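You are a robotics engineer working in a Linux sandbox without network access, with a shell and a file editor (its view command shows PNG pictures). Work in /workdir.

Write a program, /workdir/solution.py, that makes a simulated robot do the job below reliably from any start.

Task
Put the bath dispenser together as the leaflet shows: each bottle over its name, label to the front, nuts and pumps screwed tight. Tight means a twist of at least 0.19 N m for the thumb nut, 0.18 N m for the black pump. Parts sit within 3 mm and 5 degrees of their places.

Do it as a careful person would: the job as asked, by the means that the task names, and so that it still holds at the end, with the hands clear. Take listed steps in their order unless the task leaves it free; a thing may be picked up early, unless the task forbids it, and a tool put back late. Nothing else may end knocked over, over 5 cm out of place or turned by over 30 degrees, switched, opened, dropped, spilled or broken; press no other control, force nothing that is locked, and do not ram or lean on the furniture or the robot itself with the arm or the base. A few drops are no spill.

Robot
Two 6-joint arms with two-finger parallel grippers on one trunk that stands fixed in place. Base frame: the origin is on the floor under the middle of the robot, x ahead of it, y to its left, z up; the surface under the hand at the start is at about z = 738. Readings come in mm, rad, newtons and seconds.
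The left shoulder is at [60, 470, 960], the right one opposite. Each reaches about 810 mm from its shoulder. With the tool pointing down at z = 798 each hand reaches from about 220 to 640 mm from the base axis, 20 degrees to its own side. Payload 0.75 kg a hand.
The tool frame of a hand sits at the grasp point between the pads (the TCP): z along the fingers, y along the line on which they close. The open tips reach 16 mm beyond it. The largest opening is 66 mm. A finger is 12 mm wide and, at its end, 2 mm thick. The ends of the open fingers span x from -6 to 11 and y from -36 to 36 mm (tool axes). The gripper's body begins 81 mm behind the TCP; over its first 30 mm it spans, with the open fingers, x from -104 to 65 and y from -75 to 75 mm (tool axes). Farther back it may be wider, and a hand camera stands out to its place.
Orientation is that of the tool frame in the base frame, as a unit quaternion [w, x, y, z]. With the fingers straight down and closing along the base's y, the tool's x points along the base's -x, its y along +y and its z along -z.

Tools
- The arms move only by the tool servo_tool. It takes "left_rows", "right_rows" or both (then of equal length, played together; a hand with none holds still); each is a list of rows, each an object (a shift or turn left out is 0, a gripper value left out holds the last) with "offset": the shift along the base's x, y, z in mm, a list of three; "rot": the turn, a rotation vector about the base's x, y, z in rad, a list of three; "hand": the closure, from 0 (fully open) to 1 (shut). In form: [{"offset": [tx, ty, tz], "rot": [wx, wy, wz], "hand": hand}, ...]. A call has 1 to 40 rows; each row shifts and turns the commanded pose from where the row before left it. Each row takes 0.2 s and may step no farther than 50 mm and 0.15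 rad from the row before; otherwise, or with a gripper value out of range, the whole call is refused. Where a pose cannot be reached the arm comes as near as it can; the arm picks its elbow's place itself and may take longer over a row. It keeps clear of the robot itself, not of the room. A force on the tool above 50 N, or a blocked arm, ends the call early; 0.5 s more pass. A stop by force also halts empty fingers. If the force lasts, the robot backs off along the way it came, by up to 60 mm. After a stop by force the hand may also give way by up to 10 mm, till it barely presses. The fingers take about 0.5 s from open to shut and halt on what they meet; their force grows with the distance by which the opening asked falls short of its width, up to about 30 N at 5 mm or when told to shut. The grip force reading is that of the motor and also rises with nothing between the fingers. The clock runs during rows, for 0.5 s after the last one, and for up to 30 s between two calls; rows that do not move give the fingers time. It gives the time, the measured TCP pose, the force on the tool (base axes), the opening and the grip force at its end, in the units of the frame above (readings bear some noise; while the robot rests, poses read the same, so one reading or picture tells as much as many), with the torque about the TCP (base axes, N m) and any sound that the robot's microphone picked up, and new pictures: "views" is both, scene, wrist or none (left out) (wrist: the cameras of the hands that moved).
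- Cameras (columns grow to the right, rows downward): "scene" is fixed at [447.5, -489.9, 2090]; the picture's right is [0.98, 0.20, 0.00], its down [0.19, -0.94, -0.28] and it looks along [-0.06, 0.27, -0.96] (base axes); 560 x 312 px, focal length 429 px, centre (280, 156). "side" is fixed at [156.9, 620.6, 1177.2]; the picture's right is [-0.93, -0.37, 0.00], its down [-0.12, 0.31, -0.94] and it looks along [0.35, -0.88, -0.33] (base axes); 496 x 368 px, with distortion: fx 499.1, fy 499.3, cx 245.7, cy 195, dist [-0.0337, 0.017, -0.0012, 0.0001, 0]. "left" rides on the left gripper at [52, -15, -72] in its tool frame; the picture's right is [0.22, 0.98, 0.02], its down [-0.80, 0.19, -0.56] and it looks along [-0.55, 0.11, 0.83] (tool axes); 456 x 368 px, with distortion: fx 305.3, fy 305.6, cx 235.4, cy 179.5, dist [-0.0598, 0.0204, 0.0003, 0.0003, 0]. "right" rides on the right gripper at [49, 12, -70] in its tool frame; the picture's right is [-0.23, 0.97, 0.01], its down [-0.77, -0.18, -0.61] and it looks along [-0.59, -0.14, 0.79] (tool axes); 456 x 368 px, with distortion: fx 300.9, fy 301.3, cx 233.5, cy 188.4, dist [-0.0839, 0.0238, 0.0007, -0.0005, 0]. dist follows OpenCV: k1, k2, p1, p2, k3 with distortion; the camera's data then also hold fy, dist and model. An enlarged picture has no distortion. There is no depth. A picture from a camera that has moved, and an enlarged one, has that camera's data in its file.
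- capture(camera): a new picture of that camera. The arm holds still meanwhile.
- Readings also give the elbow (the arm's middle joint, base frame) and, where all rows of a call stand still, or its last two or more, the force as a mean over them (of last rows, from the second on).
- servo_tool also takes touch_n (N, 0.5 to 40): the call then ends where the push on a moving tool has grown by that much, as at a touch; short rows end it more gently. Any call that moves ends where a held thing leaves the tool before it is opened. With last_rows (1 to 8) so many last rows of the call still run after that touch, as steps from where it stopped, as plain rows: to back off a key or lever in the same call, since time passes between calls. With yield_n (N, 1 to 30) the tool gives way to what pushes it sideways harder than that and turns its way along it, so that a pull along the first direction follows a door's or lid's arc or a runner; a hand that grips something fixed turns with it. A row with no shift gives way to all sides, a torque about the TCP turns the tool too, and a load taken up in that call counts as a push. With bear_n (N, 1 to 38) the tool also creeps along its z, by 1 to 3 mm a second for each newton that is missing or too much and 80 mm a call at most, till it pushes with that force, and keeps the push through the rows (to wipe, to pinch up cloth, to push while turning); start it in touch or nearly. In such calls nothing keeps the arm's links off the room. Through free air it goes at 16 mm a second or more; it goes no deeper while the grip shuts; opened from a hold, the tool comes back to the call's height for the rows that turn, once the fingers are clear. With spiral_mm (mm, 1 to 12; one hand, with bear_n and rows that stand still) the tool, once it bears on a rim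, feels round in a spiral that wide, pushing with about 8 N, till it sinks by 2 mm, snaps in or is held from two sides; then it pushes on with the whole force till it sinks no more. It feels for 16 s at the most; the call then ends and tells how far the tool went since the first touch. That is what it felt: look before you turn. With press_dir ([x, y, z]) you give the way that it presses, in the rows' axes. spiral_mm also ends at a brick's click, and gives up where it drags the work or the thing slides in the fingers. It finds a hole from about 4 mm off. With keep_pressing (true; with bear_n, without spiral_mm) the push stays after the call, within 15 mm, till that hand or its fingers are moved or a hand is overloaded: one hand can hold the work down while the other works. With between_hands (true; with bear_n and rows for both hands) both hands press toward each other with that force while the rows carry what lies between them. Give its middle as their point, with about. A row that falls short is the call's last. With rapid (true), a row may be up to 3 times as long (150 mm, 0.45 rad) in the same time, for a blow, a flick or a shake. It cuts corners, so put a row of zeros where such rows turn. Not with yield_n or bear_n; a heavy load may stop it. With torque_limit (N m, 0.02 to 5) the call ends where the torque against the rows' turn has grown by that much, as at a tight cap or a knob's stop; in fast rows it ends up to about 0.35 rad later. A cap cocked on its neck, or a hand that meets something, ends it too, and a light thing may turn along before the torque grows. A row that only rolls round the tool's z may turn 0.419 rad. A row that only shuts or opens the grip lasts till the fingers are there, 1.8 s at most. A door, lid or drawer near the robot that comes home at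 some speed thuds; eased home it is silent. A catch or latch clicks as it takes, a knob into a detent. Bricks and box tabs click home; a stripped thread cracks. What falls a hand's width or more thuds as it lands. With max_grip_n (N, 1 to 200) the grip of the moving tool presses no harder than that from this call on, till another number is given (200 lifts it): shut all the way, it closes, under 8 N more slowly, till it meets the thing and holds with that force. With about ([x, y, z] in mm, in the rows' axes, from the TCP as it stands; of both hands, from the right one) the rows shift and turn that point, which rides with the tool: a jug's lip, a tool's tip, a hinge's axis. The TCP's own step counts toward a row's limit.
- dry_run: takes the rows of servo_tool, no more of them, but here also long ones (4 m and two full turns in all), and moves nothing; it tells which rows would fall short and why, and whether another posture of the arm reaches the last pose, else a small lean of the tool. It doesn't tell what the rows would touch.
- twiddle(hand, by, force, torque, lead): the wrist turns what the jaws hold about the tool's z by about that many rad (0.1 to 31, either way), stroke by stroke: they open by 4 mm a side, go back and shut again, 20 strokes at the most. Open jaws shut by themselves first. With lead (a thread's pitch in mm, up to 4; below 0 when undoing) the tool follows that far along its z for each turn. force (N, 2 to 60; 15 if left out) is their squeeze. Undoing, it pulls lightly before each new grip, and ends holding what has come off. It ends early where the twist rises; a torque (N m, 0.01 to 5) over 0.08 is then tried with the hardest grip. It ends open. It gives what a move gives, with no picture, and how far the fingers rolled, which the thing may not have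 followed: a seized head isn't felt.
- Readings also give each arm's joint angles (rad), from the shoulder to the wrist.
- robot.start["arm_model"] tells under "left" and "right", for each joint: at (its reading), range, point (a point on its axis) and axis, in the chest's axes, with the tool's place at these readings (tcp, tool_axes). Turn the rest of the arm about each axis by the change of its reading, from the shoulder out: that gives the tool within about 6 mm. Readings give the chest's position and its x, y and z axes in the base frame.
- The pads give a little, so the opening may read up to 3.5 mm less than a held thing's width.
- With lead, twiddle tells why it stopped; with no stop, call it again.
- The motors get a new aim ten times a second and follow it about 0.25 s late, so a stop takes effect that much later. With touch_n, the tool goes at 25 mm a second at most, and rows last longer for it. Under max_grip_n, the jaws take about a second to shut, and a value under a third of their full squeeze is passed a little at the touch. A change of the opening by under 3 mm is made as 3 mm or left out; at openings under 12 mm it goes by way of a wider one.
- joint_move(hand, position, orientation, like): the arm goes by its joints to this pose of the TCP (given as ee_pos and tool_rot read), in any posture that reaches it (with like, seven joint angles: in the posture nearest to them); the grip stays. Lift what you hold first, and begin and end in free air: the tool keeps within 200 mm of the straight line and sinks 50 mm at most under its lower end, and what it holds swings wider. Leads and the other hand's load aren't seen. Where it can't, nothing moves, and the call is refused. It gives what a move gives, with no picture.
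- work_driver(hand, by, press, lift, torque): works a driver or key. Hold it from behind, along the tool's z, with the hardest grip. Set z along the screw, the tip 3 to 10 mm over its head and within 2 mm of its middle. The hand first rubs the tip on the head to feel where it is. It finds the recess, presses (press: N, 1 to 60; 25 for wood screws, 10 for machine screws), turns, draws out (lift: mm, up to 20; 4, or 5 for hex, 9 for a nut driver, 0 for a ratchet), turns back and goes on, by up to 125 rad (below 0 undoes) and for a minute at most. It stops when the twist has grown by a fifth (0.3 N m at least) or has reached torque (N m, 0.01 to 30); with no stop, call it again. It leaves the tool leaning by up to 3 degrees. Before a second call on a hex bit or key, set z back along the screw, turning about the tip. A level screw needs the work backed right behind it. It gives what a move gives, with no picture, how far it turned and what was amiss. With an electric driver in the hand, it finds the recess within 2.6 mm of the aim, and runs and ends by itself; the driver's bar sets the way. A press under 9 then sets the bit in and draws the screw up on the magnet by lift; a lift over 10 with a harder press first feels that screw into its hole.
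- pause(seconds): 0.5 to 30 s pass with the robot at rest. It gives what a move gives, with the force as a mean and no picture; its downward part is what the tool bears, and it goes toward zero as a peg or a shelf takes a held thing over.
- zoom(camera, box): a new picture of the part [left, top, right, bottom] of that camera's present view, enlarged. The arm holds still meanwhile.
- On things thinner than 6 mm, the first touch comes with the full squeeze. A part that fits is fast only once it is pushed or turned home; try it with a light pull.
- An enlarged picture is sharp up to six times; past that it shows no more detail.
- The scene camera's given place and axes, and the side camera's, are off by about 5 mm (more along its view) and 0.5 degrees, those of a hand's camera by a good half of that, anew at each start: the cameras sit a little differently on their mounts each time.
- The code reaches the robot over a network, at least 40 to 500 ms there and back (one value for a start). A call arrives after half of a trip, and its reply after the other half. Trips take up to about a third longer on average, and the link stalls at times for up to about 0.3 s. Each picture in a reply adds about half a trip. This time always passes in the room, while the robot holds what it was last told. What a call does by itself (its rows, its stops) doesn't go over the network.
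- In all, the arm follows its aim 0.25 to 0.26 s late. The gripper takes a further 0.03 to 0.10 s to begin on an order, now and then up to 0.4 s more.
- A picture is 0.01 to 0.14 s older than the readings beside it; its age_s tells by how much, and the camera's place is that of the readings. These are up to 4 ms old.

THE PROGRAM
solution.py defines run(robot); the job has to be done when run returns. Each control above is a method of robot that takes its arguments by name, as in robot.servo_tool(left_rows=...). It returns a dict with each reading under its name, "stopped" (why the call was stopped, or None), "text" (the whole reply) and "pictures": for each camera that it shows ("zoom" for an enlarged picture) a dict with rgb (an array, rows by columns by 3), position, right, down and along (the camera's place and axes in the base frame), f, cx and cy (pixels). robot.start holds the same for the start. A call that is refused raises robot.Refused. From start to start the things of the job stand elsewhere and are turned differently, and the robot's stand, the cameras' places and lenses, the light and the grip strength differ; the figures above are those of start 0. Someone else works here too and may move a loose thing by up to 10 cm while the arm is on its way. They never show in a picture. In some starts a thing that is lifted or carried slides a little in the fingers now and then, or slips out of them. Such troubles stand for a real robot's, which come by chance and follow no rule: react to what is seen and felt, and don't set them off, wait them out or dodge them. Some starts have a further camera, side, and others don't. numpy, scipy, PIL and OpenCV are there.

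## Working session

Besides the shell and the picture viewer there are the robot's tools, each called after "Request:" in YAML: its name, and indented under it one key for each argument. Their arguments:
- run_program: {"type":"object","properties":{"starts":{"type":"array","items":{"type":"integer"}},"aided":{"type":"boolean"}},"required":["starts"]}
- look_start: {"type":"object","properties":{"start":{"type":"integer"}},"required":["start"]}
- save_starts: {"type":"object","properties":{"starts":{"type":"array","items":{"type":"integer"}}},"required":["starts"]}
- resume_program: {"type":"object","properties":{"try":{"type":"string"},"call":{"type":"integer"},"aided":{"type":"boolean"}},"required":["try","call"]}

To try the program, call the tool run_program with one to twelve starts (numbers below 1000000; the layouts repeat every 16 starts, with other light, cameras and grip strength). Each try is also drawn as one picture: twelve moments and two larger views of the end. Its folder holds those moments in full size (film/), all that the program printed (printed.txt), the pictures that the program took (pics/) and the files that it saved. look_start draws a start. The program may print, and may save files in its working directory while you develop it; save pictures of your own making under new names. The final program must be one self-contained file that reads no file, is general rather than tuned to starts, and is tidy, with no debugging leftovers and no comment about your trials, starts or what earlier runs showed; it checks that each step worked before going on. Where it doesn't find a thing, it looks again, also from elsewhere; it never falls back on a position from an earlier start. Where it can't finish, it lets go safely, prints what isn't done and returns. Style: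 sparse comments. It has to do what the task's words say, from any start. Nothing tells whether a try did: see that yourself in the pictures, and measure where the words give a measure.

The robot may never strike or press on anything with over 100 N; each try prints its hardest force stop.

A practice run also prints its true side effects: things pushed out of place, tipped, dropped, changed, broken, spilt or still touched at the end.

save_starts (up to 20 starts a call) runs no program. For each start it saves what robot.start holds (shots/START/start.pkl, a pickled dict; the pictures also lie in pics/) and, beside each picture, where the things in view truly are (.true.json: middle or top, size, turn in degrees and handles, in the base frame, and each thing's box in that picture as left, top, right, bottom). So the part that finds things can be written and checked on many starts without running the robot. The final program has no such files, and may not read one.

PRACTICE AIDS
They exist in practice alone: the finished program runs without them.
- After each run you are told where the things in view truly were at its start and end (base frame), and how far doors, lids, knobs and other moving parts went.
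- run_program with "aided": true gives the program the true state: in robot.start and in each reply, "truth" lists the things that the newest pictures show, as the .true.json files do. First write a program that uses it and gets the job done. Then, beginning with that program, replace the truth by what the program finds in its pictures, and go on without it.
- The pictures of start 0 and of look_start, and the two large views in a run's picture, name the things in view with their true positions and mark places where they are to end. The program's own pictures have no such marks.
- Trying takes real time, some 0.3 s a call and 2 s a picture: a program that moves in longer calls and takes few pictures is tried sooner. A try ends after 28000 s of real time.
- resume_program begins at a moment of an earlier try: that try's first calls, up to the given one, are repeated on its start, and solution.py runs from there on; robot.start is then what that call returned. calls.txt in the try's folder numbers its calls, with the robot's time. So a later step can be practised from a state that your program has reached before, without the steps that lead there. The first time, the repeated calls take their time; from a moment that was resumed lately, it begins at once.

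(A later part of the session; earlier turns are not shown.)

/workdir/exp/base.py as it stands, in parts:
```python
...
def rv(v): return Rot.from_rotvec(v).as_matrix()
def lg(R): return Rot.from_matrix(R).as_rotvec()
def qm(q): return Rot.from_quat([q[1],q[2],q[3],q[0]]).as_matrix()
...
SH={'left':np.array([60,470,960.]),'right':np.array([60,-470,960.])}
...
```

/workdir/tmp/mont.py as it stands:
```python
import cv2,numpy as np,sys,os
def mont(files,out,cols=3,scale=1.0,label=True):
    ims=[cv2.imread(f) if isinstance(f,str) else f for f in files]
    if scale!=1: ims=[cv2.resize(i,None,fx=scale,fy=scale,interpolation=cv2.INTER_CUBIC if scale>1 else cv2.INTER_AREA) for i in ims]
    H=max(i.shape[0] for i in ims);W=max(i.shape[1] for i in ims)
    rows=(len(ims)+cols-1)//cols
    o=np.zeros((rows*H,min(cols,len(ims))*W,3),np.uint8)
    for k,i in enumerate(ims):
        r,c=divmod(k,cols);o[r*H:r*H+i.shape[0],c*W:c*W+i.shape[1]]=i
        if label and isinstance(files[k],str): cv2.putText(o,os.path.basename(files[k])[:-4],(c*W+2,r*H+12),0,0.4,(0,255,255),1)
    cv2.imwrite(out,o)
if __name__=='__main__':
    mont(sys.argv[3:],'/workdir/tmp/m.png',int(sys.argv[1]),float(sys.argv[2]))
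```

Request:
run_program:
  starts: [0,1,2,3]
  aided: true

```text
start 0: the program ran to its end; ended at 419 s after 249 calls; force stops 0; side effects: none; picture: runs/005_start0/film.png
truly, at the start (base frame, mm): shampoo bottle middle [562.0, 59.0, 803.0], turned -111.0 degrees; conditioner bottle middle [339.0, -11.0, 803.0], turned -92.0 degrees; body wash bottle middle [427.0, 109.0, 803.0], turned -106.0 degrees; locking plate middle [595.0, -132.0, 752.0], turned -105.0 degrees; thumb nut middle [319.0, -216.0, 746.0], turned -80.0 degrees; thumb nut middle [576.0, -348.0, 746.0], turned -93.0 degrees; black pump middle [368.0, -433.0, 818.0], turned 4.0 degrees; black pump middle [441.0, -428.0, 818.0], turned 4.0 degrees; black pump middle [514.0, -423.0, 818.0], turned 4.0 degrees; pump block middle [441.0, -420.0, 789.0], turned -86.0 degrees; slate dispenser stand middle [468.0, -154.0, 805.0], turned -96.0 degrees; plate rest middle [590.0, -133.0, 744.0], turned -92.0 degrees
truly, at the end (base frame, mm): shampoo bottle middle [562.0, 59.0, 803.0], turned -111.0 degrees; conditioner bottle middle [339.0, -11.0, 803.0], turned -92.0 degrees; body wash bottle middle [427.0, 109.0, 803.0], turned -106.0 degrees; locking plate middle [595.0, -132.0, 752.0], turned -105.0 degrees; thumb nut middle [319.0, -216.0, 746.0], turned -80.0 degrees; thumb nut middle [576.0, -348.0, 746.0], turned -93.0 degrees; black pump middle [368.0, -433.0, 818.0], turned 4.0 degrees; black pump middle [441.0, -428.0, 818.0], turned 4.0 degrees; black pump middle [514.0, -423.0, 818.0], turned 4.0 degrees
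 [-14.89, 15.23, -4.84] [-0.1, -0.18, -0.02]
right [ 482.91 -241.42  966.86] [-3.91 -2.08 -1.06] [-0.18  0.3   0.3 ] [-8.51, -5.1, -1.2] [-0.06, 0.3, -0.07]
right [ 384.87 -112.4   968.05] [-1.07 -1.7  -2.05] [-1.12 -0.47  0.4 ] [-8.87, -9.74, -2.81] [0.15, -0.29, 0.04]
right [ 340.21 -164.87  973.22] [-0.91  0.37 -6.92] [-0.35  1.01  0.04] [8.74, 10.02, 0.1] [-0.16, 0.28, 0.02]
right [ 347.2  -223.39  967.12] [-1.1  -0.11 -5.22] [-0.28  1.25 -0.17] [8.47, 7.17, 0.13] [-0.29, 0.17, 0.07]
right [290.16 -95.74 958.29] [-2.36 -4.46 -1.19] [-0.1   0.65 -0.  ] [-4.38, -6.23, -0.22] [-0.3, 0.08, 0.05]
right [ 437.62 -378.87  963.53] [-3.52 -0.73 -0.43] [ 0.67  0.99 -0.05] [-9.23, -2.16, -2.92] [0.16, -0.29, -0.03]
from 0 1 [ -0.3   1.2 -18.9] [-1.26  0.57  0.11] [17.22, 16.83, 1.5] [-0.12, 0.34, 0.0]
from 0 -1 [-0.8 -1.  -5.8] [-0.34 -0.34 -0.23] [-11.89, -12.15, -3.31] [0.27, -0.16, -0.01]
from 1 1 [  0.9   0.6 -18.6] [-1.26  0.57 -0.23] [17.02, 17.15, 1.89] [-0.15, 0.26, -0.02]
from 1 -1 [-0.9 -0.1 -6.1] [-0.23 -0.46  0.23] [-12.55, -12.21, -3.21] [0.28, -0.16, 0.02]
from 2 1 [ 0.   0.8 -7.4] [-0.46 -0.34  0.11] [5.62, 5.47, 3.74] [-0.18, 0.24, 0.04]
from 2 -1 [-0.5  0.3 -9.3] [-0.57 -0.11  0.11] [-8.35, -8.38, -3.65] [0.29, -0.21, 0.01]
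rfrom 0 1 [-0.1 -0.5 -5.9] [-0.11 -0.34  0.  ] [-11.66, -11.49, -2.66] [0.3, -0.19, 0.0]
rfrom 0 -1 [  1.    0.1 -18.4] [-1.6   0.46  0.  ] [16.29, 17.03, 1.48] [-0.3, 0.12, -0.07]
rfrom 1 1 [  0.8   0.4 -19. ] [-1.37  1.03  0.23] [17.19, 16.73, 1.6] [-0.17, 0.28, 0.03]
rfrom 1 -1 [ 0.9 -1.3 -5.3] [-0.57 -0.57 -0.34] [-12.36, -12.13, -3.49] [0.13, -0.32, -0.03]
rfrom 2 1 [ 0.3  0.2 -5.3] [-0.34 -0.34  0.23] [-8.73, -8.85, -1.62] [0.15, 0.0, 0.04]
rfrom 2 -1 [ 0.4  0.  -5.4] [-0.34 -0.46 -0.34] [-3.29, -3.7, 0.79] [-0.05, 0.17, 0.01]
[0.6, 1.5, 2.0, 2.8, 3.6, 4.6, 5.2, 6.8, 6.8, 8.7, 8.7, 8.1, 7.8, 7.2, 7.2, 6.2, 5.2, 4.6, 2.7, 1.9, 1.4, 0.6, -0.6, -1.9, -2.5, -3.8, -5.2, -6.0, -6.8, -7.3, -7.3, -7.3, -7.2, -7.2, -6.2, -5.9, -4.4, -4.4, -2.4, -1.4]
[1.7, 2.1, 2.6, 3.1, 3.9, 4.3, 5.4, 6.6, 6.6, 8.5, 8.5, 8.5, 7.7, 6.8, 6.3, 5.4, 5.0, 3.6, 2.5, 2.0, 0.6, -0.7, -0.7, -2.1, -3.2, -4.3, -4.3, -5.5, -7.1, -8.0, -8.0, -8.0, -7.1, -6.7, -6.3, -5.3, -4.6, -4.6, -2.9, -1.6]
[-5.2, -4.1, -3.3, -2.7, -0.7, -0.7, 0.0, 0.0, 1.9, 2.0, 2.0, 2.0, 1.7, 1.7, 0.0, 0.0, -2.5, -2.5, -2.5, -4.2, -6.5, -6.5, -6.6, -8.4, -10.1, -10.1, -10.3, -12.2, -12.2, -14.3, -14.3, -14.3, -14.3, -13.5, -13.5, -11.0, -11.1, -11.1, -8.1, -8.1]
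real 222.7109866142273

start 1: the program ran to its end; ended at 415 s after 249 calls; force stops 0; side effects: none; picture: runs/005_start1/film.png
truly, at the start (base frame, mm): shampoo bottle middle [636.0, 143.0, 808.0], turned -92.0 degrees; conditioner bottle middle [545.0, 273.0, 808.0], turned -67.0 degrees; body wash bottle middle [379.0, 121.0, 808.0], turned -179.0 degrees; locking plate middle [596.0, -80.0, 754.0], turned -97.0 degrees; thumb nut middle [358.0, -300.0, 748.0], turned -58.0 degrees; thumb nut middle [492.0, -284.0, 748.0], turned -99.0 degrees; black pump middle [443.0, -405.0, 824.0], turned 8.0 degrees; black pump middle [519.0, -394.0, 824.0], turned 8.0 degrees; black pump middle [595.0, -384.0, 824.0], turned 8.0 degrees; slate dispenser stand middle [478.0, -83.0, 810.0], turned -107.0 degrees; pump block middle [518.0, -386.0, 794.0], turned -82.0 degrees; plate rest middle [591.0, -81.0, 746.0], turned -111.0 degrees; leaflet middle [749.0, -93.0, 863.0], turned -100.0 degrees
truly, at the end (base frame, mm): shampoo bottle middle [636.0, 143.0, 808.0], turned -92.0 degrees; conditioner bottle middle [545.0, 273.0, 808.0], turned -67.0 degrees; body wash bottle middle [379.0, 121.0, 808.0], turned -179.0 degrees; locking plate middle [596.0, -80.0, 754.0], turned -97.0 degrees; thumb nut middle [358.0, -300.0, 748.0], turned -58.0 degrees; thumb nut middle [492.0, -284.0, 748.0], turned -99.0 degrees; black pump middle [443.0, -405.0, 824.0], turned 8.0 degrees; black pump middle [519.0, -394.0, 824.0], turned 8.0 degrees; black pump middle [595.0, -384.0, 824.0], turned 8.0 degrees
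] [7.29, -7.55, 4.8] [0.26, 0.22, -0.02]
right [ 482.91 -241.42  966.86] [-2.71 -1.88 -1.76] [0.16 0.08 0.35] [-5.5, -3.14, 0.49] [-0.06, 0.26, -0.01]
right [ 384.87 -112.4   968.05] [-0.87 -4.6  -2.25] [-0.72 -0.36  0.76] [-8.87, -9.4, -2.3] [0.14, -0.25, 0.03]
right [ 340.21 -164.87  973.22] [-1.51 -1.43 -6.62] [-0.5   1.07  0.04] [8.99, 10.26, 0.51] [-0.31, 0.12, 0.01]
right [ 347.2  -223.39  967.12] [-4.5  -2.51 -5.02] [-0.38  1.19 -0.17] [8.64, 6.95, 0.64] [-0.28, 0.18, 0.0]
right [290.16 -95.74 958.29] [-1.76 -4.56 -2.79] [-0.32  0.91  0.03] [-5.37, -7.81, -0.47] [-0.19, 0.17, 0.06]
right [ 437.62 -378.87  963.53] [-1.22 -3.23  0.97] [ 0.76  1.06 -0.05] [-9.23, -2.39, -2.14] [0.15, -0.25, -0.06]
from 0 1 [ -1.3   1.5 -18.4] [-0.92  0.8   0.11] [17.16, 16.94, 1.31] [-0.18, 0.28, 0.01]
from 0 -1 [-0.8 -2.7 -4.8] [ 0.   -0.23 -0.34] [-11.87, -12.26, -3.32] [0.26, -0.19, -0.01]
from 1 1 [  1.    0.1 -18.9] [-1.03  0.8  -0.34] [17.24, 17.45, 1.61] [-0.15, 0.24, -0.02]
from 1 -1 [-0.5  1.1 -4.9] [ 0.   -0.23  0.34] [-12.19, -12.03, -3.16] [0.21, -0.17, 0.02]
from 2 1 [ 1.6  1.9 -7.4] [ 0.   -0.23  0.23] [1.8, 2.25, 3.89] [-0.1, 0.22, 0.01]
from 2 -1 [  0.4   0.2 -11.8] [-0.34  0.23  0.11] [-7.44, -7.37, -3.67] [0.28, -0.17, -0.01]
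rfrom 0 1 [ 1.3  0.4 -5.8] [ 0.23 -0.11  0.34] [-12.01, -11.79, -3.16] [0.31, -0.17, 0.02]
rfrom 0 -1 [  1.8  -0.3 -18.5] [-1.15  0.69 -0.23] [16.3, 16.19, 1.64] [-0.26, 0.14, -0.03]
rfrom 1 1 [ -0.6   1.8 -19.2] [-1.03  1.15  0.34] [16.84, 16.52, 0.81] [-0.18, 0.27, 0.0]
rfrom 1 -1 [ 1.2 -1.4 -5.3] [-0.23 -0.57 -0.34] [-11.78, -12.05, -2.88] [0.1, -0.3, 0.02]
rfrom 2 1 [ 0.8 -0.2 -5.1] [-0.11 -0.46  0.34] [-3.23, -3.57, 1.64] [-0.12, 0.27, 0.01]
rfrom 2 -1 [ 1.3  0.3 -5. ] [ 0.11 -0.46 -0.57] [1.24, 1.53, 3.06] [-0.14, 0.29, -0.01]
[1.3, 1.3, 2.3, 2.8, 4.6, 5.3, 6.2, 6.7, 7.8, 8.3, 8.3, 8.3, 8.0, 6.1, 5.8, 5.8, 5.0, 4.3, 4.0, 2.1, 0.4, 0.0, -1.4, -2.3, -2.3, -3.9, -5.4, -6.3, -7.9, -8.2, -8.2, -8.2, -7.2, -6.7, -5.8, -4.5, -3.8, -2.4, -2.4, -1.6]
[0.5, 1.0, 1.5, 2.6, 2.9, 4.6, 5.6, 6.1, 7.7, 8.1, 8.0, 8.1, 8.1, 6.9, 6.6, 5.3, 4.1, 3.0, 1.6, 0.3, -0.8, -0.9, -1.3, -2.3, -4.3, -4.3, -4.6, -5.5, -5.8, -8.1, -8.2, -8.2, -8.2, -7.6, -7.6, -5.6, -4.8, -4.1, -2.3, -2.3]
[-6.3, -4.8, -4.8, -2.4, -0.5, -0.5, 1.9, 1.9, 2.3, 2.5, 2.5, 2.9, 2.5, 2.5, 1.6, -1.2, -1.2, -3.1, -4.2, -5.0, -5.0, -5.0, -6.9, -7.9, -10.4, -10.4, -10.7, -13.2, -13.2, -13.2, -13.2, -13.2, -13.2, -12.8, -12.8, -12.8, -12.8, -12.7, -10.5, -7.1]
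real 217.1379415988922

start 2: the program ran to its end; ended at 447 s after 249 calls; force stops 0; side effects: none; picture: runs/005_start2/film.png
truly, at the start (base frame, mm): shampoo bottle middle [498.0, 332.0, 807.0], turned 118.0 degrees; conditioner bottle middle [418.0, 191.0, 807.0], turned 36.0 degrees; body wash bottle middle [577.0, 183.0, 807.0], turned 47.0 degrees; locking plate middle [668.0, -75.0, 755.0], turned -79.0 degrees; thumb nut middle [417.0, -189.0, 749.0], turned -62.0 degrees; thumb nut middle [483.0, -221.0, 749.0], turned -87.0 degrees; black pump middle [434.0, -308.0, 823.0], turned -11.0 degrees; black pump middle [507.0, -323.0, 823.0], turned -11.0 degrees; black pump middle [580.0, -337.0, 823.0], turned -11.0 degrees; pump block middle [509.0, -315.0, 793.0], turned -101.0 degrees; slate dispenser stand middle [498.0, 0.0, 809.0], turned -113.0 degrees; plate rest middle [673.0, -76.0, 747.0], turned -73.0 degrees
truly, at the end (base frame, mm): shampoo bottle middle [498.0, 332.0, 807.0], turned 118.0 degrees; conditioner bottle middle [418.0, 191.0, 807.0], turned 36.0 degrees; body wash bottle middle [577.0, 183.0, 807.0], turned 47.0 degrees; locking plate middle [668.0, -75.0, 755.0], turned -79.0 degrees; thumb nut middle [417.0, -189.0, 749.0], turned -62.0 degrees; thumb nut middle [483.0, -221.0, 749.0], turned -87.0 degrees; black pump middle [434.0, -308.0, 823.0], turned -11.0 degrees; black pump middle [507.0, -323.0, 823.0], turned -11.0 degrees; black pump middle [580.0, -337.0, 823.0], turned -11.0 degrees
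-12.51, 12.91, -4.07] [-0.08, -0.14, 0.01]
right [ 482.91 -241.42  966.86] [-4.91 -2.28 -1.76] [0.05 0.53 0.33] [-10.34, -6.13, -1.37] [-0.16, 0.38, -0.07]
right [ 384.87 -112.4   968.05] [-2.97 -2.2   0.35] [-0.87 -0.44  0.25] [-10.68, -12.11, -3.9] [0.22, -0.31, 0.01]
right [ 340.21 -164.87  973.22] [-0.11  0.27 -5.52] [-0.2   1.22  0.05] [10.35, 11.77, 1.54] [-0.34, 0.17, 0.02]
right [ 347.2  -223.39  967.12] [-0.1  -0.11 -3.22] [-0.26  1.66 -0.05] [10.08, 7.88, 1.39] [-0.29, 0.25, 0.01]
right [290.16 -95.74 958.29] [-3.16 -3.86  0.71] [0.1  1.07 0.39] [-6.8, -8.62, -1.51] [0.14, -0.22, -0.01]
right [ 437.62 -378.87  963.53] [-3.92  0.57  0.97] [ 1.13  1.52 -0.05] [-10.31, -2.76, -3.13] [0.16, -0.32, 0.0]
from 0 1 [  1.4   0.5 -16.4] [-0.69  0.69  0.11] [19.96, 19.25, 2.74] [-0.18, 0.32, 0.03]
from 0 -1 [ 0.7 -1.7 -4.1] [ 0.23 -0.46 -0.23] [-14.18, -14.71, -4.82] [0.3, -0.23, -0.05]
from 1 1 [  1.5   0.2 -16.1] [-0.69  0.57 -0.23] [19.4, 20.1, 2.73] [-0.21, 0.28, -0.04]
from 1 -1 [-0.6  0.  -3.6] [ 0.23 -0.34  0.23] [-14.45, -14.69, -4.78] [0.28, -0.22, 0.03]
from 2 1 [ 0.1  0.8 -7. ] [-0.11 -0.11  0.23] [9.67, 9.71, 4.28] [-0.24, 0.3, -0.01]
from 2 -1 [ -1.   -0.1 -11.8] [-0.34  0.23  0.23] [-7.42, -7.11, -5.87] [0.26, -0.23, 0.0]
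rfrom 0 1 [ 0.4  0.  -4.5] [ 0.11 -0.34  0.23] [-13.69, -13.87, -3.97] [0.29, -0.17, 0.0]
rfrom 0 -1 [  1.9   0.  -16.2] [-0.8   0.57 -0.23] [19.09, 19.62, 2.62] [-0.35, 0.19, -0.03]
rfrom 1 1 [  0.7   1.  -16.6] [-0.69  0.92  0.  ] [17.79, 17.58, 1.83] [0.01, 0.12, 0.02]
rfrom 1 -1 [-0.4  0.1 -3.8] [ 0.   -0.46  0.11] [-14.38, -14.02, -4.17] [0.18, -0.33, 0.0]
rfrom 2 1 [-0.5  0.  -4.1] [ 0.11 -0.11  0.  ] [-11.49, -10.83, -2.77] [0.17, -0.03, 0.05]
rfrom 2 -1 [ 0.8 -0.7 -4.5] [-0.11 -0.34 -0.46] [-10.28, -10.47, -2.45] [-0.02, -0.03, 0.0]
[0.7, 1.3, 2.4, 3.0, 4.2, 5.3, 6.2, 7.0, 8.7, 9.2, 9.1, 9.1, 8.6, 8.3, 7.5, 6.7, 6.2, 4.9, 4.2, 2.8, 2.2, 1.2, 0.4, -1.2, -1.9, -2.9, -4.0, -4.7, -6.2, -7.2, -7.2, -7.4, -7.2, -6.0, -6.0, -4.7, -3.4, -2.5, -1.9, -1.1]
[0.9, 1.6, 2.3, 3.0, 3.0, 3.6, 5.3, 6.4, 7.1, 8.6, 8.6, 8.6, 7.8, 7.2, 7.2, 5.3, 4.9, 3.4, 2.5, 1.5, 0.5, -1.0, -1.8, -2.6, -4.0, -4.1, -5.3, -6.1, -7.2, -8.0, -8.0, -7.8, -7.7, -7.2, -6.5, -6.3, -5.1, -4.8, -3.5, -2.3]
[-3.4, -3.3, -3.0, -0.3, -0.2, 0.6, 0.6, 2.9, 3.1, 5.7, 5.7, 5.7, 5.7, 5.4, 4.5, 1.2, 1.2, 1.0, 1.0, -1.4, -1.5, -4.0, -5.1, -5.1, -5.6, -6.6, -8.9, -9.0, -11.3, -11.8, -11.8, -11.8, -11.8, -11.9, -10.8, -10.8, -10.8, -7.7, -7.7, -4.2]
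real 236.63216400146484

start 3: the program ran to its end; ended at 450 s after 249 calls; force stops 0; side effects: none; picture: runs/005_start3/film.png
truly, at the start (base frame, mm): shampoo bottle middle [352.0, 33.0, 814.0], turned -113.0 degrees; conditioner bottle middle [530.0, 339.0, 814.0], turned -124.0 degrees; body wash bottle middle [542.0, 212.0, 814.0], turned 120.0 degrees; locking plate middle [602.0, -56.0, 764.0], turned -107.0 degrees; thumb nut middle [340.0, -161.0, 757.0], turned -79.0 degrees; thumb nut middle [369.0, -211.0, 757.0], turned -56.0 degrees; black pump middle [394.0, -385.0, 829.0], turned 4.0 degrees; black pump middle [467.0, -380.0, 829.0], turned 4.0 degrees; black pump middle [540.0, -375.0, 829.0], turned 4.0 degrees; pump block middle [467.0, -373.0, 801.0], turned -86.0 degrees; slate dispenser stand middle [481.0, -64.0, 816.0], turned -106.0 degrees
truly, at the end (base frame, mm): shampoo bottle middle [352.0, 33.0, 814.0], turned -113.0 degrees; conditioner bottle middle [530.0, 339.0, 814.0], turned -124.0 degrees; body wash bottle middle [542.0, 212.0, 814.0], turned 120.0 degrees; locking plate middle [602.0, -56.0, 764.0], turned -107.0 degrees; thumb nut middle [340.0, -161.0, 757.0], turned -79.0 degrees; thumb nut middle [369.0, -211.0, 757.0], turned -56.0 degrees; black pump middle [394.0, -385.0, 829.0], turned 4.0 degrees; black pump middle [467.0, -380.0, 829.0], turned 4.0 degrees; black pump middle [540.0, -375.0, 829.0], turned 4.0 degrees
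, 0.83, 1.01] [0.16, 0.3, -0.01]
right [ 482.91 -241.42  966.86] [-5.11 -1.48 -2.96] [-0.05  0.89  0.2 ] [-10.5, -6.3, -1.8] [-0.09, 0.33, -0.08]
right [ 384.87 -112.4   968.05] [-3.17 -0.5  -2.75] [-1.01 -0.15  0.4 ] [-10.79, -11.22, -4.0] [0.17, -0.32, 0.08]
right [ 340.21 -164.87  973.22] [-0.21  0.97 -6.32] [-0.55  0.91 -0.07] [8.09, 9.22, -0.43] [0.24, -0.19, -0.05]
right [ 347.2  -223.39  967.12] [-1.3   0.19 -3.02] [-0.03  1.25 -0.  ] [9.87, 8.16, 1.22] [-0.28, 0.18, 0.07]
right [290.16 -95.74 958.29] [-4.66 -4.16 -1.99] [-0.56  1.02 -0.03] [-6.66, -8.58, -1.3] [-0.32, 0.1, 0.06]
right [ 437.62 -378.87  963.53] [-2.82 -0.93 -0.73] [ 0.47  1.42 -0.21] [-10.79, -3.29, -3.08] [0.14, -0.26, -0.06]
from 0 1 [  0.2   0.9 -18.5] [-1.15  0.69  0.23] [19.02, 18.9, 2.68] [-0.29, 0.15, 0.03]
from 0 -1 [ 1.  -2.2 -7.6] [-0.23 -0.23 -0.23] [-14.48, -14.34, -4.28] [0.19, -0.31, -0.05]
from 1 1 [  1.3  -1.  -19.7] [-1.03  0.69 -0.23] [18.98, 18.93, 2.38] [-0.28, 0.12, -0.02]
from 1 -1 [-1.3 -0.4 -7.9] [-0.23 -0.23  0.34] [-14.15, -13.89, -4.12] [0.19, -0.26, 0.03]
from 2 1 [ 0.   0.2 -8.6] [-0.34 -0.11  0.34] [7.51, 8.02, 4.21] [-0.27, 0.17, -0.03]
from 2 -1 [ -0.3  -0.2 -10.2] [-0.46  0.    0.23] [-12.32, -11.99, -4.6] [0.15, -0.26, -0.01]
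rfrom 0 1 [-0.1 -0.3 -7.5] [-0.23 -0.11  0.23] [-14.12, -14.12, -4.34] [0.29, -0.16, 0.01]
rfrom 0 -1 [  1.6  -0.3 -19.1] [-1.38  0.57 -0.46] [18.35, 19.0, 1.96] [-0.3, 0.15, 0.02]
rfrom 1 1 [  0.7   1.1 -17.4] [-1.03  0.92  0.23] [17.09, 16.86, 2.15] [-0.1, 0.23, 0.0]
rfrom 1 -1 [ 1.4 -2.2 -6.4] [ 0.   -0.34 -0.11] [-14.01, -14.24, -4.19] [0.17, -0.31, -0.04]
rfrom 2 1 [ 1.6 -1.3 -7.1] [-0.23 -0.34 -0.23] [-6.43, -6.37, -1.51] [0.15, -0.08, -0.01]
rfrom 2 -1 [ 1.3 -0.8 -7.1] [-0.23 -0.23 -0.34] [0.51, 0.68, 1.83] [-0.18, 0.09, 0.0]
[1.2, 1.7, 1.6, 3.1, 4.1, 5.4, 6.7, 7.7, 7.7, 8.8, 8.8, 9.1, 8.9, 8.2, 7.3, 6.5, 4.3, 4.0, 2.4, 2.0, 2.0, 0.7, -1.3, -2.5, -2.6, -3.9, -4.6, -6.3, -6.7, -7.2, -7.2, -7.2, -7.2, -6.8, -6.4, -5.2, -3.3, -2.3, -1.2, -1.2]
[0.9, 1.4, 1.3, 1.9, 2.4, 3.6, 4.9, 6.0, 6.0, 7.6, 7.8, 7.8, 7.5, 6.7, 5.9, 5.2, 4.1, 2.6, 2.3, 0.4, 0.4, -1.3, -1.8, -3.2, -3.5, -4.9, -5.1, -6.4, -7.6, -9.1, -9.1, -9.1, -9.1, -8.6, -7.0, -6.3, -5.5, -3.6, -2.6, -2.6]
[-6.0, -6.0, -3.3, -3.3, -3.3, -0.4, -0.4, 0.7, 0.7, 3.7, 3.7, 3.7, 3.4, 1.7, 1.2, 1.2, -0.8, -1.0, -3.0, -3.0, -6.1, -7.4, -8.6, -9.0, -10.6, -10.6, -11.0, -11.9, -12.5, -14.6, -14.6, -14.6, -14.7, -14.7, -14.7, -13.6, -11.4, -11.4, -9.4, -9.4]
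real 229.6290626525879
```

```bash
cd /workdir; ls runs; cat runs/*4_start0/printed.txt
```

```text
002_start0
003_start0
005_start0
005_start1
005_start2
005_start3cat: 'runs/*4_start0/printed.txt': No such file or directory
```

```bash
cd /workdir; cat > exp/kin.py <<'E'
import numpy as np
from base import *
UP=np.hypot(59.55,300); BEND=np.arctan2(59.55,300); FORE=300.; HAND=199.8
SG={'left':np.array([-1,1,1,-1,1,-1]),'right':np.ones(6)}
X,Y,Z=np.eye(3)
TOOL0=np.array([[0,0,1],[0,1,0],[-1,0,0.]])
def fk(h,q,full=False):
    R1=rv(Z*q[0]); R2=R1@rv(Y*q[1]); e=SH[h]+R2@[59.55,0,300]
    R3=R1@rv(Y*(q[1]+q[2]-np.pi/2)); w=e+R3[:,0]*FORE
    R4=R3@rv(X*q[3]); R5=R4@rv(Y*q[4]); R6=R5@rv(X*q[5])
    p=w+R6[:,0]*HAND
    if full: return p,R6@TOOL0,np.array([SH[h],SH[h],e,w,w,w]),np.array([Z,R1[:,1],R1[:,1],R3[:,0],R4[:,1],R5[:,0]])
    return p,R6@TOOL0
def ik(h,p,R):
    d=p-R[:,2]*HAND-SH[h]; q0=np.arctan2(d[1],d[0]); r=np.hypot(d[0],d[1]); D=np.linalg.norm(d)
    g=np.arccos(np.clip((D*D-UP*UP-FORE**2)/(2*UP*FORE),-1,1))
    q1=np.arctan2(r,d[2])-np.arctan2(FORE*np.sin(g),UP+FORE*np.cos(g))-BEND; q2=g+BEND
    M=(rv(Z*q0)@rv(Y*(q1+q2-np.pi/2))).T@R@TOOL0.T
    return np.array([q0,q1,q2,np.arctan2(M[1,0],-M[2,0]),np.arccos(M[0,0]),np.arctan2(M[0,1],M[0,2])])
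def qread(h,r): return np.array(r[h+'_joint angles'])[[0,1,3,4,5,6]]*SG[h]
E
cat > exp/a1.py <<'E'
from kin import *
L=pickle.load(open('/workdir/runs/005_start0/log.pkl','rb'))
E=[]
for e in L:
    if e['name']!='servo_tool': continue
    h='left' if 'left_rows' in e['args'] else 'right'
    r=e['r']; q=qread(h,r); p,R=fk(h,q)
    E.append(np.r_[p-r[h+'_ee_pos'],np.degrees(lg(R@qm(r[h+'_tool_rot']).T))])
    if h=='right' and e['tag'] in('hyst',): print(e['tag'],q,1000*(q-ik(h,*e['cmd'][h])))
print(np.mean(E,0),np.std(E,0))
S=[e for e in L if e['tag']=='small']
q0=ik('right',*S[0]['cmd']['right'])
for e in S[:32]:
    print(1000*(ik('right',*e['cmd']['right'])-q0),1000*(qread('right',e['r'])-np.round(q0,3)),np.array(e['r']['right_ee_pos'])-e['cmd']['right'][0])
E
cd exp; python3 a1.py; cd ..; python3 tmp/mont.py 4 0.9 runs/005_start1/pics/{005_scene,007_zoom,008_zoom,011_zoom,016_left,018_left,020_left,022_left,075_right,077_right,079_right,081_right}.png
```

```text
hyst [ 0.79  0.72  0.87 -0.01  1.58  0.79] [  5.6   29.92  11.83  -9.   -16.34   1.6 ]
hyst [ 0.79  0.69  0.89 -0.01  1.57  0.79] [  3.6   -7.08  32.83  -9.   -27.34   5.6 ]
hyst [ 0.79  0.72  0.86 -0.01  1.58  0.79] [  3.6   30.92   7.83  -9.   -14.34   5.6 ]
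hyst [ 0.79  0.69  0.89 -0.01  1.57  0.79] [  5.6   -5.08  30.83  -9.   -25.34   1.6 ]
hyst [ 0.79  0.7   0.87 -0.01  1.58  0.79] [  5.6    4.92  14.83  -9.   -16.34   1.6 ]
hyst [ 0.79  0.7   0.87 -0.01  1.57  0.79] [  5.6    4.92  19.83  -9.   -20.34   3.6 ]
hyst [ 0.79  0.69  0.88 -0.01  1.57  0.79] [  1.6   -4.08  26.83  -5.   -25.34  -0.4 ]
hyst [ 0.79  0.72  0.86 -0.01  1.58  0.79] [  3.6   30.92   5.83 -14.   -11.34   3.6 ]
hyst [ 0.79  0.73  0.85 -0.01  1.59  0.78] [ 1.6  34.92 -1.17 -5.   -6.34 -3.4 ]
hyst [ 0.79  0.69  0.87 -0.01  1.58  0.79] [  3.6   -2.08  19.83 -14.   -18.34   6.6 ]
hyst [ 0.79  0.69  0.87 -0.01  1.58  0.78] [  3.6    1.92  16.83  -7.   -16.34  -1.4 ]
hyst [ 0.79  0.69  0.87 -0.01  1.58  0.79] [  3.6    1.92  16.83  -9.   -16.34   6.6 ]
[-0.01 -0.01  0.03 -0.02  0.02  0.04] [0.28 0.28 0.42 0.07 0.07 0.08]
[0. 0. 0. 0. 0. 0.] [  5.  -2.  22.  -9. -19.   8.] [-0.4  0.2 -5.6]
[-1.31  3.84 -6.89  0.    3.05 -1.31] [  5.   3.  13.  -9. -17.   7.] [-0.5  1.2 -5.7]
[ -2.62   7.71 -13.86   0.     6.15  -2.62] [  5.   8.   6.  -9. -16.   5.] [-1.   1.9 -5.9]
[ -3.92  11.63 -20.92   0.     9.28  -3.92] [  3.  10.   1.  -9. -14.   3.] [-1.2  1.7 -5.9]
[ -5.22  15.59 -28.06   0.    12.47  -5.22] [  1.  13.  -4.  -9. -10.   1.] [-1.4  1.4 -5.9]
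[ -6.52  19.6  -35.29   0.    15.69  -6.52] [ 0. 15. -9. -9. -9.  1.] [-1.4  1.4 -5.7]
[ -7.81  23.65 -42.62   0.    18.97  -7.81] [  0.  19. -13.  -9.  -7.   0.] [-1.8  1.2 -5.8]
[ -9.1   27.75 -50.04   0.    22.29  -9.1 ] [ -2.  26. -25.  -9.  -2.  -2.] [-1.2  1.2 -6.3]
[-10.39  31.9  -57.57   0.    25.67 -10.39] [ -2.  26. -25.  -9.  -2.  -2.] [-2.2  1.2 -6.3]
[-11.67  36.1  -65.2    0.    29.1  -11.67] [ -6.  31. -35.  -9.   3.  -6.] [-1.3  1.  -6.5]
[-10.39  31.9  -57.57   0.    25.67 -10.39] [ -6.  33. -39.  -9.   5.  -6.] [-0.3  1.2 -5.7]
[ -9.1   27.75 -50.04   0.    22.29  -9.1 ] [ -6.  33. -35.  -9.   5.  -6.] [ 0.1  0.8 -6.6]
[ -7.81  23.65 -42.62   0.    18.97  -7.81] [ -6.  33. -30.  -9.   2.  -6.] [ 0.8  0.3 -8.5]
[ -6.52  19.6  -35.29   0.    15.69  -6.52] [ -6.  33. -18.  -9.  -4.  -4.] [  1.2  -0.4 -11.8]
[ -5.22  15.59 -28.06   0.    12.47  -5.22] [ -6.  33. -18.  -9.  -4.  -4.] [  2.2  -0.4 -11.9]
[ -3.92  11.63 -20.92   0.     9.28  -3.92] [-6. 33. -9. -9. -7. -2.] [  2.2  -1.1 -14.7]
[ -2.62   7.71 -13.86   0.     6.15  -2.62] [-4. 33. -4. -9. -9.  0.] [  2.2  -0.3 -15.8]
[-1.31  3.84 -6.89  0.    3.05 -1.31] [ -2.  33.   3.  -9. -14.   0.] [  2.6  -1.  -18.2]
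[0. 0. 0. 0. 0. 0.] [  0.  29.  15.  -9. -19.   3.] [  1.7  -0.4 -19.5]
[ 1.31 -3.8   6.81  0.   -3.01  1.31] [  0.  24.  20.  -9. -19.   3.] [  1.9  -1.1 -18.6]
[ 2.63 -7.56 13.54  0.   -5.98  2.63] [  1.  19.  27.  -9. -23.   3.] [  2.4  -1.7 -18.5]
[  3.95 -11.28  20.2    0.    -8.92   3.95] [  3.  17.  31.  -9. -24.   5.] [  2.6  -1.1 -18.2]
[  5.28 -14.97  26.78   0.   -11.82   5.28] [  5.  15.  33.  -9. -24.   8.] [  2.4  -0.7 -18.2]
[  6.61 -18.62  33.3    0.   -14.68   6.61] [  7.  10.  43.  -9. -30.  10.] [  2.1  -0.7 -18.4]
[  7.94 -22.24  39.74   0.   -17.5    7.94] [  7.   6.  48.  -9. -31.  10.] [  2.5  -1.3 -18.1]
[  9.27 -25.83  46.12   0.   -20.29   9.27] [  8.   3.  55.  -9. -35.  12.] [  2.2  -0.8 -18.1]
[ 10.61 -29.38  52.43   0.   -23.05  10.61] [ 10.  -2.  66.  -9. -40.  14.] [  1.8  -1.  -18.5]
[ 11.95 -32.9   58.69   0.   -25.78  11.95] [ 12.  -4.  68.  -9. -40.  15.] [  2.   -0.7 -18.3]
[ 13.3  -36.4   64.87   0.   -28.48  13.3 ] [ 14.  -4.  69.  -9. -40.  17.] [  2.2  -0.4 -17.8]
[ 14.65 -39.86  71.     0.   -31.14  14.65] [ 14.  -9.  75.  -9. -42.  17.] [  2.7  -0.9 -17.6]
[ 13.3  -36.4   64.87   0.   -28.48  13.3 ] [ 14.  -9.  78.  -9. -45.  17.] [  1.7  -0.7 -18.3]
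[ 11.95 -32.9   58.69   0.   -25.78  11.95] [ 14.  -9.  78.  -9. -45.  17.] [  0.7  -0.7 -18.3][ WARN:0@0.006] global loadsave.cpp:275 findDecoder imread_('runs/005_start1/pics/005_scene.png'): can't open/read file: check file path/integrity
[ WARN:0@0.006] global loadsave.cpp:275 findDecoder imread_('runs/005_start1/pics/007_zoom.png'): can't open/read file: check file path/integrity
[ WARN:0@0.015] global loadsave.cpp:275 findDecoder imread_('runs/005_start1/pics/016_left.png'): can't open/read file: check file path/integrity
[ WARN:0@0.015] global loadsave.cpp:275 findDecoder imread_('runs/005_start1/pics/018_left.png'): can't open/read file: check file path/integrity
[ WARN:0@0.023] global loadsave.cpp:275 findDecoder imread_('runs/005_start1/pics/075_right.png'): can't open/read file: check file path/integrity
[ WARN:0@0.023] global loadsave.cpp:275 findDecoder imread_('runs/005_start1/pics/077_right.png'): can't open/read file: check file path/integrity
[ WARN:0@0.023] global loadsave.cpp:275 findDecoder imread_('runs/005_start1/pics/079_right.png'): can't open/read file: check file path/integrity
[ WARN:0@0.023] global loadsave.cpp:275 findDecoder imread_('runs/005_start1/pics/081_right.png'): can't open/read file: check file path/integrity
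Traceback (most recent call last):
  File "/workdir/tmp/mont.py", line 13, in <module>
    mont(sys.argv[3:],'/workdir/tmp/m.png',int(sys.argv[1]),float(sys.argv[2]))
    ~~~~^^^^^^^^^^^^^^^^^^^^^^^^^^^^^^^^^^^^^^^^^^^^^^^^^^^^^^^^^^^^^^^^^^^^^^^
  File "/workdir/tmp/mont.py", line 4, in mont
    if scale!=1: ims=[cv2.resize(i,None,fx=scale,fy=scale,interpolation=cv2.INTER_CUBIC if scale>1 else cv2.INTER_AREA) for i in ims]
                      ~~~~~~~~~~^^^^^^^^^^^^^^^^^^^^^^^^^^^^^^^^^^^^^^^^^^^^^^^^^^^^^^^^^^^^^^^^^^^^^^^^^^^^^^^^^^^^^^^
cv2.error: OpenCV(4.12.0) /io/opencv/modules/imgproc/src/resize.cpp:4208: error: (-215:Assertion failed) !ssize.empty() in function 'resize'
```

View /workdir/tmp/m.png

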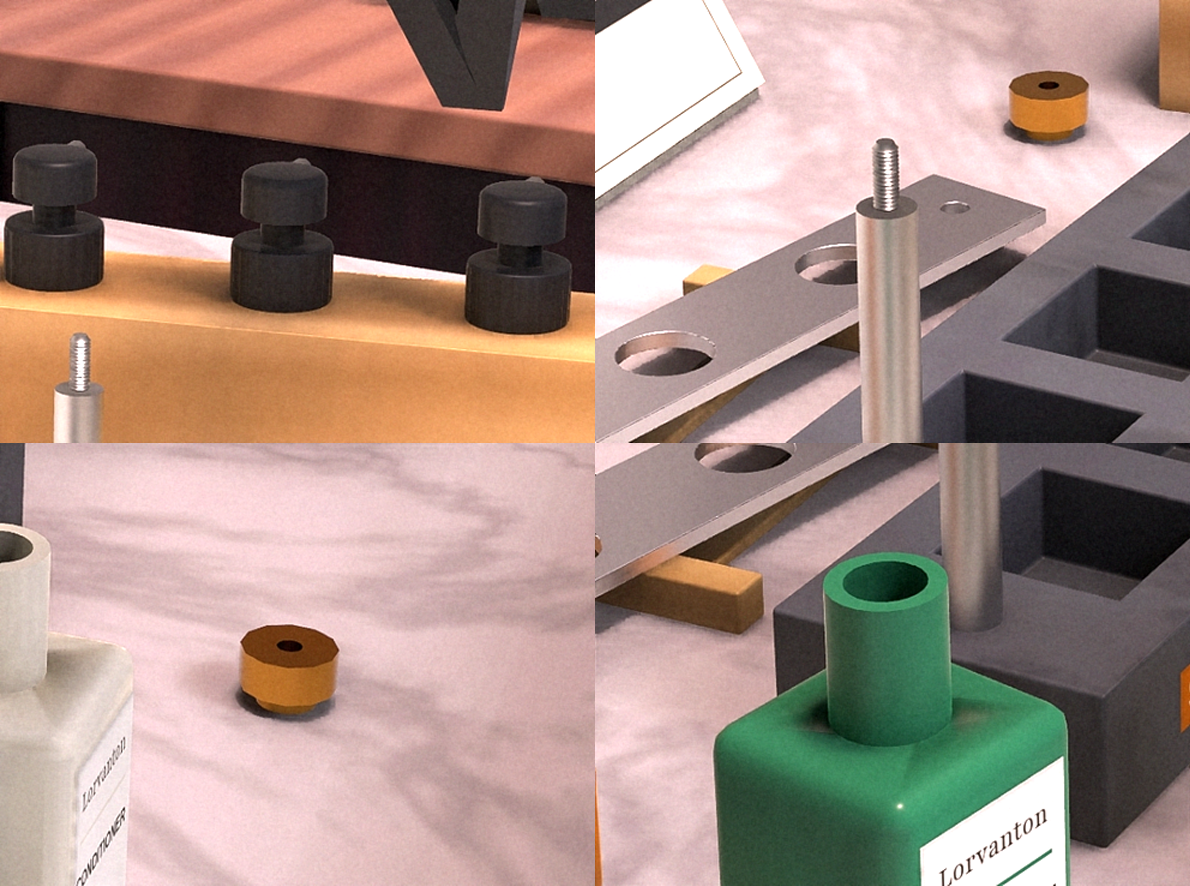

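```bash
cd /workdir; cat > exp/load.py <<'E'
import pickle,glob,cv2,json,numpy as np
def load(d):
    d='/workdir/runs/'+d
    L=pickle.load(open(d+'/log.pkl','rb')); k=0
    for e in L:
        if e['pics']:
            k+=1
            for c,p in e['pics'].items():
                p['file']=f'{d}/pics/{k:03d}_{c}.png'
                im=cv2.imread(p['file'])
                p['rgb']=None if im is None else im[:,:,::-1].copy()
    return L
E
ls runs/005_start1/pics | wc -l; ls runs/005_start1/pics | tail -2;du -sh runs; df -h . | tail -1; python3 tmp/mont.py 4 0.85 runs/005_start1/pics/{001_scene,003_zoom,004_zoom,007_zoom,010_left,012_left,014_left,016_left,055_right,057_right,059_right,061_right}.png
```

```text
194
159_right.json
159_right.png
121M	runs
/dev/vda        252G  1.6G   80G   2% /[ WARN:0@0.005] global loadsave.cpp:275 findDecoder imread_('runs/005_start1/pics/001_scene.png'): can't open/read file: check file path/integrity
[ WARN:0@0.005] global loadsave.cpp:275 findDecoder imread_('runs/005_start1/pics/003_zoom.png'): can't open/read file: check file path/integrity
[ WARN:0@0.005] global loadsave.cpp:275 findDecoder imread_('runs/005_start1/pics/004_zoom.png'): can't open/read file: check file path/integrity
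[ WARN:0@0.005] global loadsave.cpp:275 findDecoder imread_('runs/005_start1/pics/007_zoom.png'): can't open/read file: check file path/integrity
[ WARN:0@0.005] global loadsave.cpp:275 findDecoder imread_('runs/005_start1/pics/010_left.png'): can't open/read file: check file path/integrity
[ WARN:0@0.005] global loadsave.cpp:275 findDecoder imread_('runs/005_start1/pics/012_left.png'): can't open/read file: check file path/integrity
[ WARN:0@0.005] global loadsave.cpp:275 findDecoder imread_('runs/005_start1/pics/014_left.png'): can't open/read file: check file path/integrity
[ WARN:0@0.005] global loadsave.cpp:275 findDecoder imread_('runs/005_start1/pics/016_left.png'): can't open/read file: check file path/integrity
[ WARN:0@0.005] global loadsave.cpp:275 findDecoder imread_('runs/005_start1/pics/055_right.png'): can't open/read file: check file path/integrity
[ WARN:0@0.005] global loadsave.cpp:275 findDecoder imread_('runs/005_start1/pics/057_right.png'): can't open/read file: check file path/integrity
[ WARN:0@0.005] global loadsave.cpp:275 findDecoder imread_('runs/005_start1/pics/059_right.png'): can't open/read file: check file path/integrity
[ WARN:0@0.005] global loadsave.cpp:275 findDecoder imread_('runs/005_start1/pics/061_right.png'): can't open/read file: check file path/integrity
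Traceback (most recent call last):
  File "/workdir/tmp/mont.py", line 13, in <module>
    mont(sys.argv[3:],'/workdir/tmp/m.png',int(sys.argv[1]),float(sys.argv[2]))
    ~~~~^^^^^^^^^^^^^^^^^^^^^^^^^^^^^^^^^^^^^^^^^^^^^^^^^^^^^^^^^^^^^^^^^^^^^^^
  File "/workdir/tmp/mont.py", line 4, in mont
    if scale!=1: ims=[cv2.resize(i,None,fx=scale,fy=scale,interpolation=cv2.INTER_CUBIC if scale>1 else cv2.INTER_AREA) for i in ims]
                      ~~~~~~~~~~^^^^^^^^^^^^^^^^^^^^^^^^^^^^^^^^^^^^^^^^^^^^^^^^^^^^^^^^^^^^^^^^^^^^^^^^^^^^^^^^^^^^^^^
cv2.error: OpenCV(4.12.0) /io/opencv/modules/imgproc/src/resize.cpp:4208: error: (-215:Assertion failed) !ssize.empty() in function 'resize'
```

View /workdir/tmp/m.png

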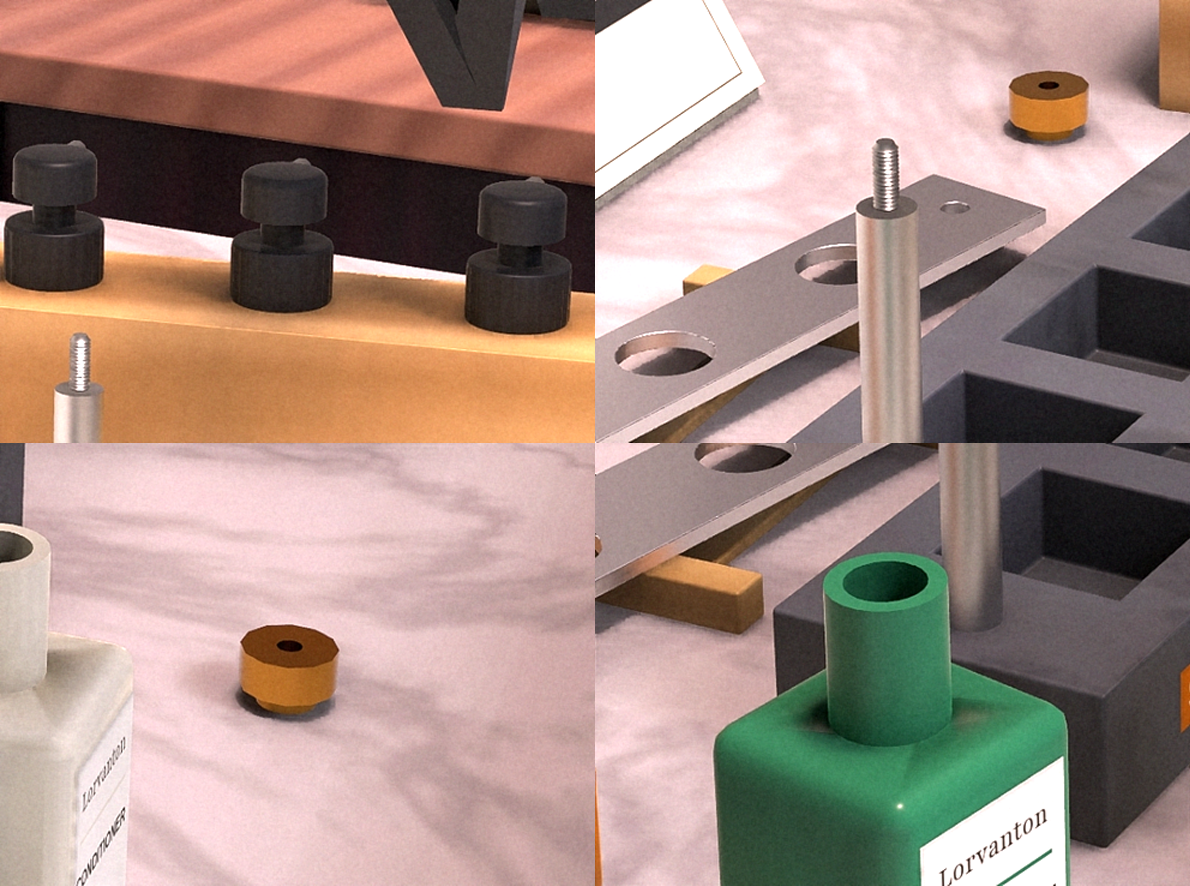

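```bash
cd /workdir; rm tmp/m.png; ls runs/005_start1/pics | grep png | tr '\n' ' '; sed -n 1,18p runs/005_start1/calls.txt
```

```text
000_left.png 000_right.png 000_scene.png 000_side.png 007_scene.png 008_zoom.png 009_zoom.png 010_zoom.png 011_zoom.png 012_zoom.png 013_zoom.png 014_zoom.png 015_zoom.png 017_left.png 019_left.png 020_left.png 022_left.png 023_left.png 025_left.png 026_left.png 028_left.png 029_left.png 030_left.png 032_left.png 033_left.png 035_left.png 037_left.png 038_left.png 040_left.png 041_left.png 042_left.png 044_left.png 045_left.png 046_left.png 048_left.png 049_left.png 051_left.png 052_left.png 054_left.png 055_left.png 056_left.png 058_left.png 059_left.png 063_left.png 066_left.png 068_left.png 071_left.png 073_left.png 075_left.png 078_left.png 080_left.png 082_left.png 085_left.png 087_left.png 089_left.png 095_right.png 096_right.png 097_right.png 099_right.png 100_right.png 101_right.png 102_right.png 104_right.png 105_right.png 106_right.png 108_right.png 109_right.png 110_right.png 112_right.png 113_right.png 114_right.png 115_right.png 116_right.png 118_right.png 119_right.png 120_right.png 121_right.png 123_right.png 124_right.png 125_right.png 126_right.png 127_right.png 129_right.png 130_right.png 131_right.png 135_right.png 137_right.png 139_right.png 141_right.png 144_right.png 146_right.png 148_right.png 150_right.png 152_right.png 155_right.png 157_right.png 159_right.png 1 3.4 s servo_tool
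2 6.6 s servo_tool
3 8.8 s servo_tool
4 12.0 s servo_tool
5 12.2 s capture
6 12.3 s zoom
7 12.5 s zoom
8 12.7 s zoom
9 12.8 s zoom
10 13.0 s zoom
11 13.2 s zoom
12 13.3 s zoom
13 13.5 s zoom
14 16.7 s servo_tool
15 19.8 s servo_tool
16 22.2 s servo_tool
17 25.1 s servo_tool
18 28.7 s servo_tool
```

```bash
cd /workdir; cat > exp/load.py <<'E'
import pickle,glob,cv2,json,os,numpy as np
def load(d):
    d='/workdir/runs/'+d
    L=pickle.load(open(d+'/log.pkl','rb'))
    ns=sorted({int(os.path.basename(f).split('_')[0]) for f in glob.glob(d+'/pics/*.png')}-{0}); k=0
    for e in L:
        if e['pics']:
            for c,p in e['pics'].items():
                p['file']=f'{d}/pics/{ns[k]:03d}_{c}.png'
                p['rgb']=cv2.imread(p['file'])[:,:,::-1].copy()
            k+=1
    return L
E
python3 tmp/mont.py 4 0.8 runs/005_start1/pics/{007_scene,009_zoom,010_zoom,013_zoom,017_left,020_left,023_left,026_left,095_right,097_right,099_right,101_right}.png
```

```text
(no output)
```

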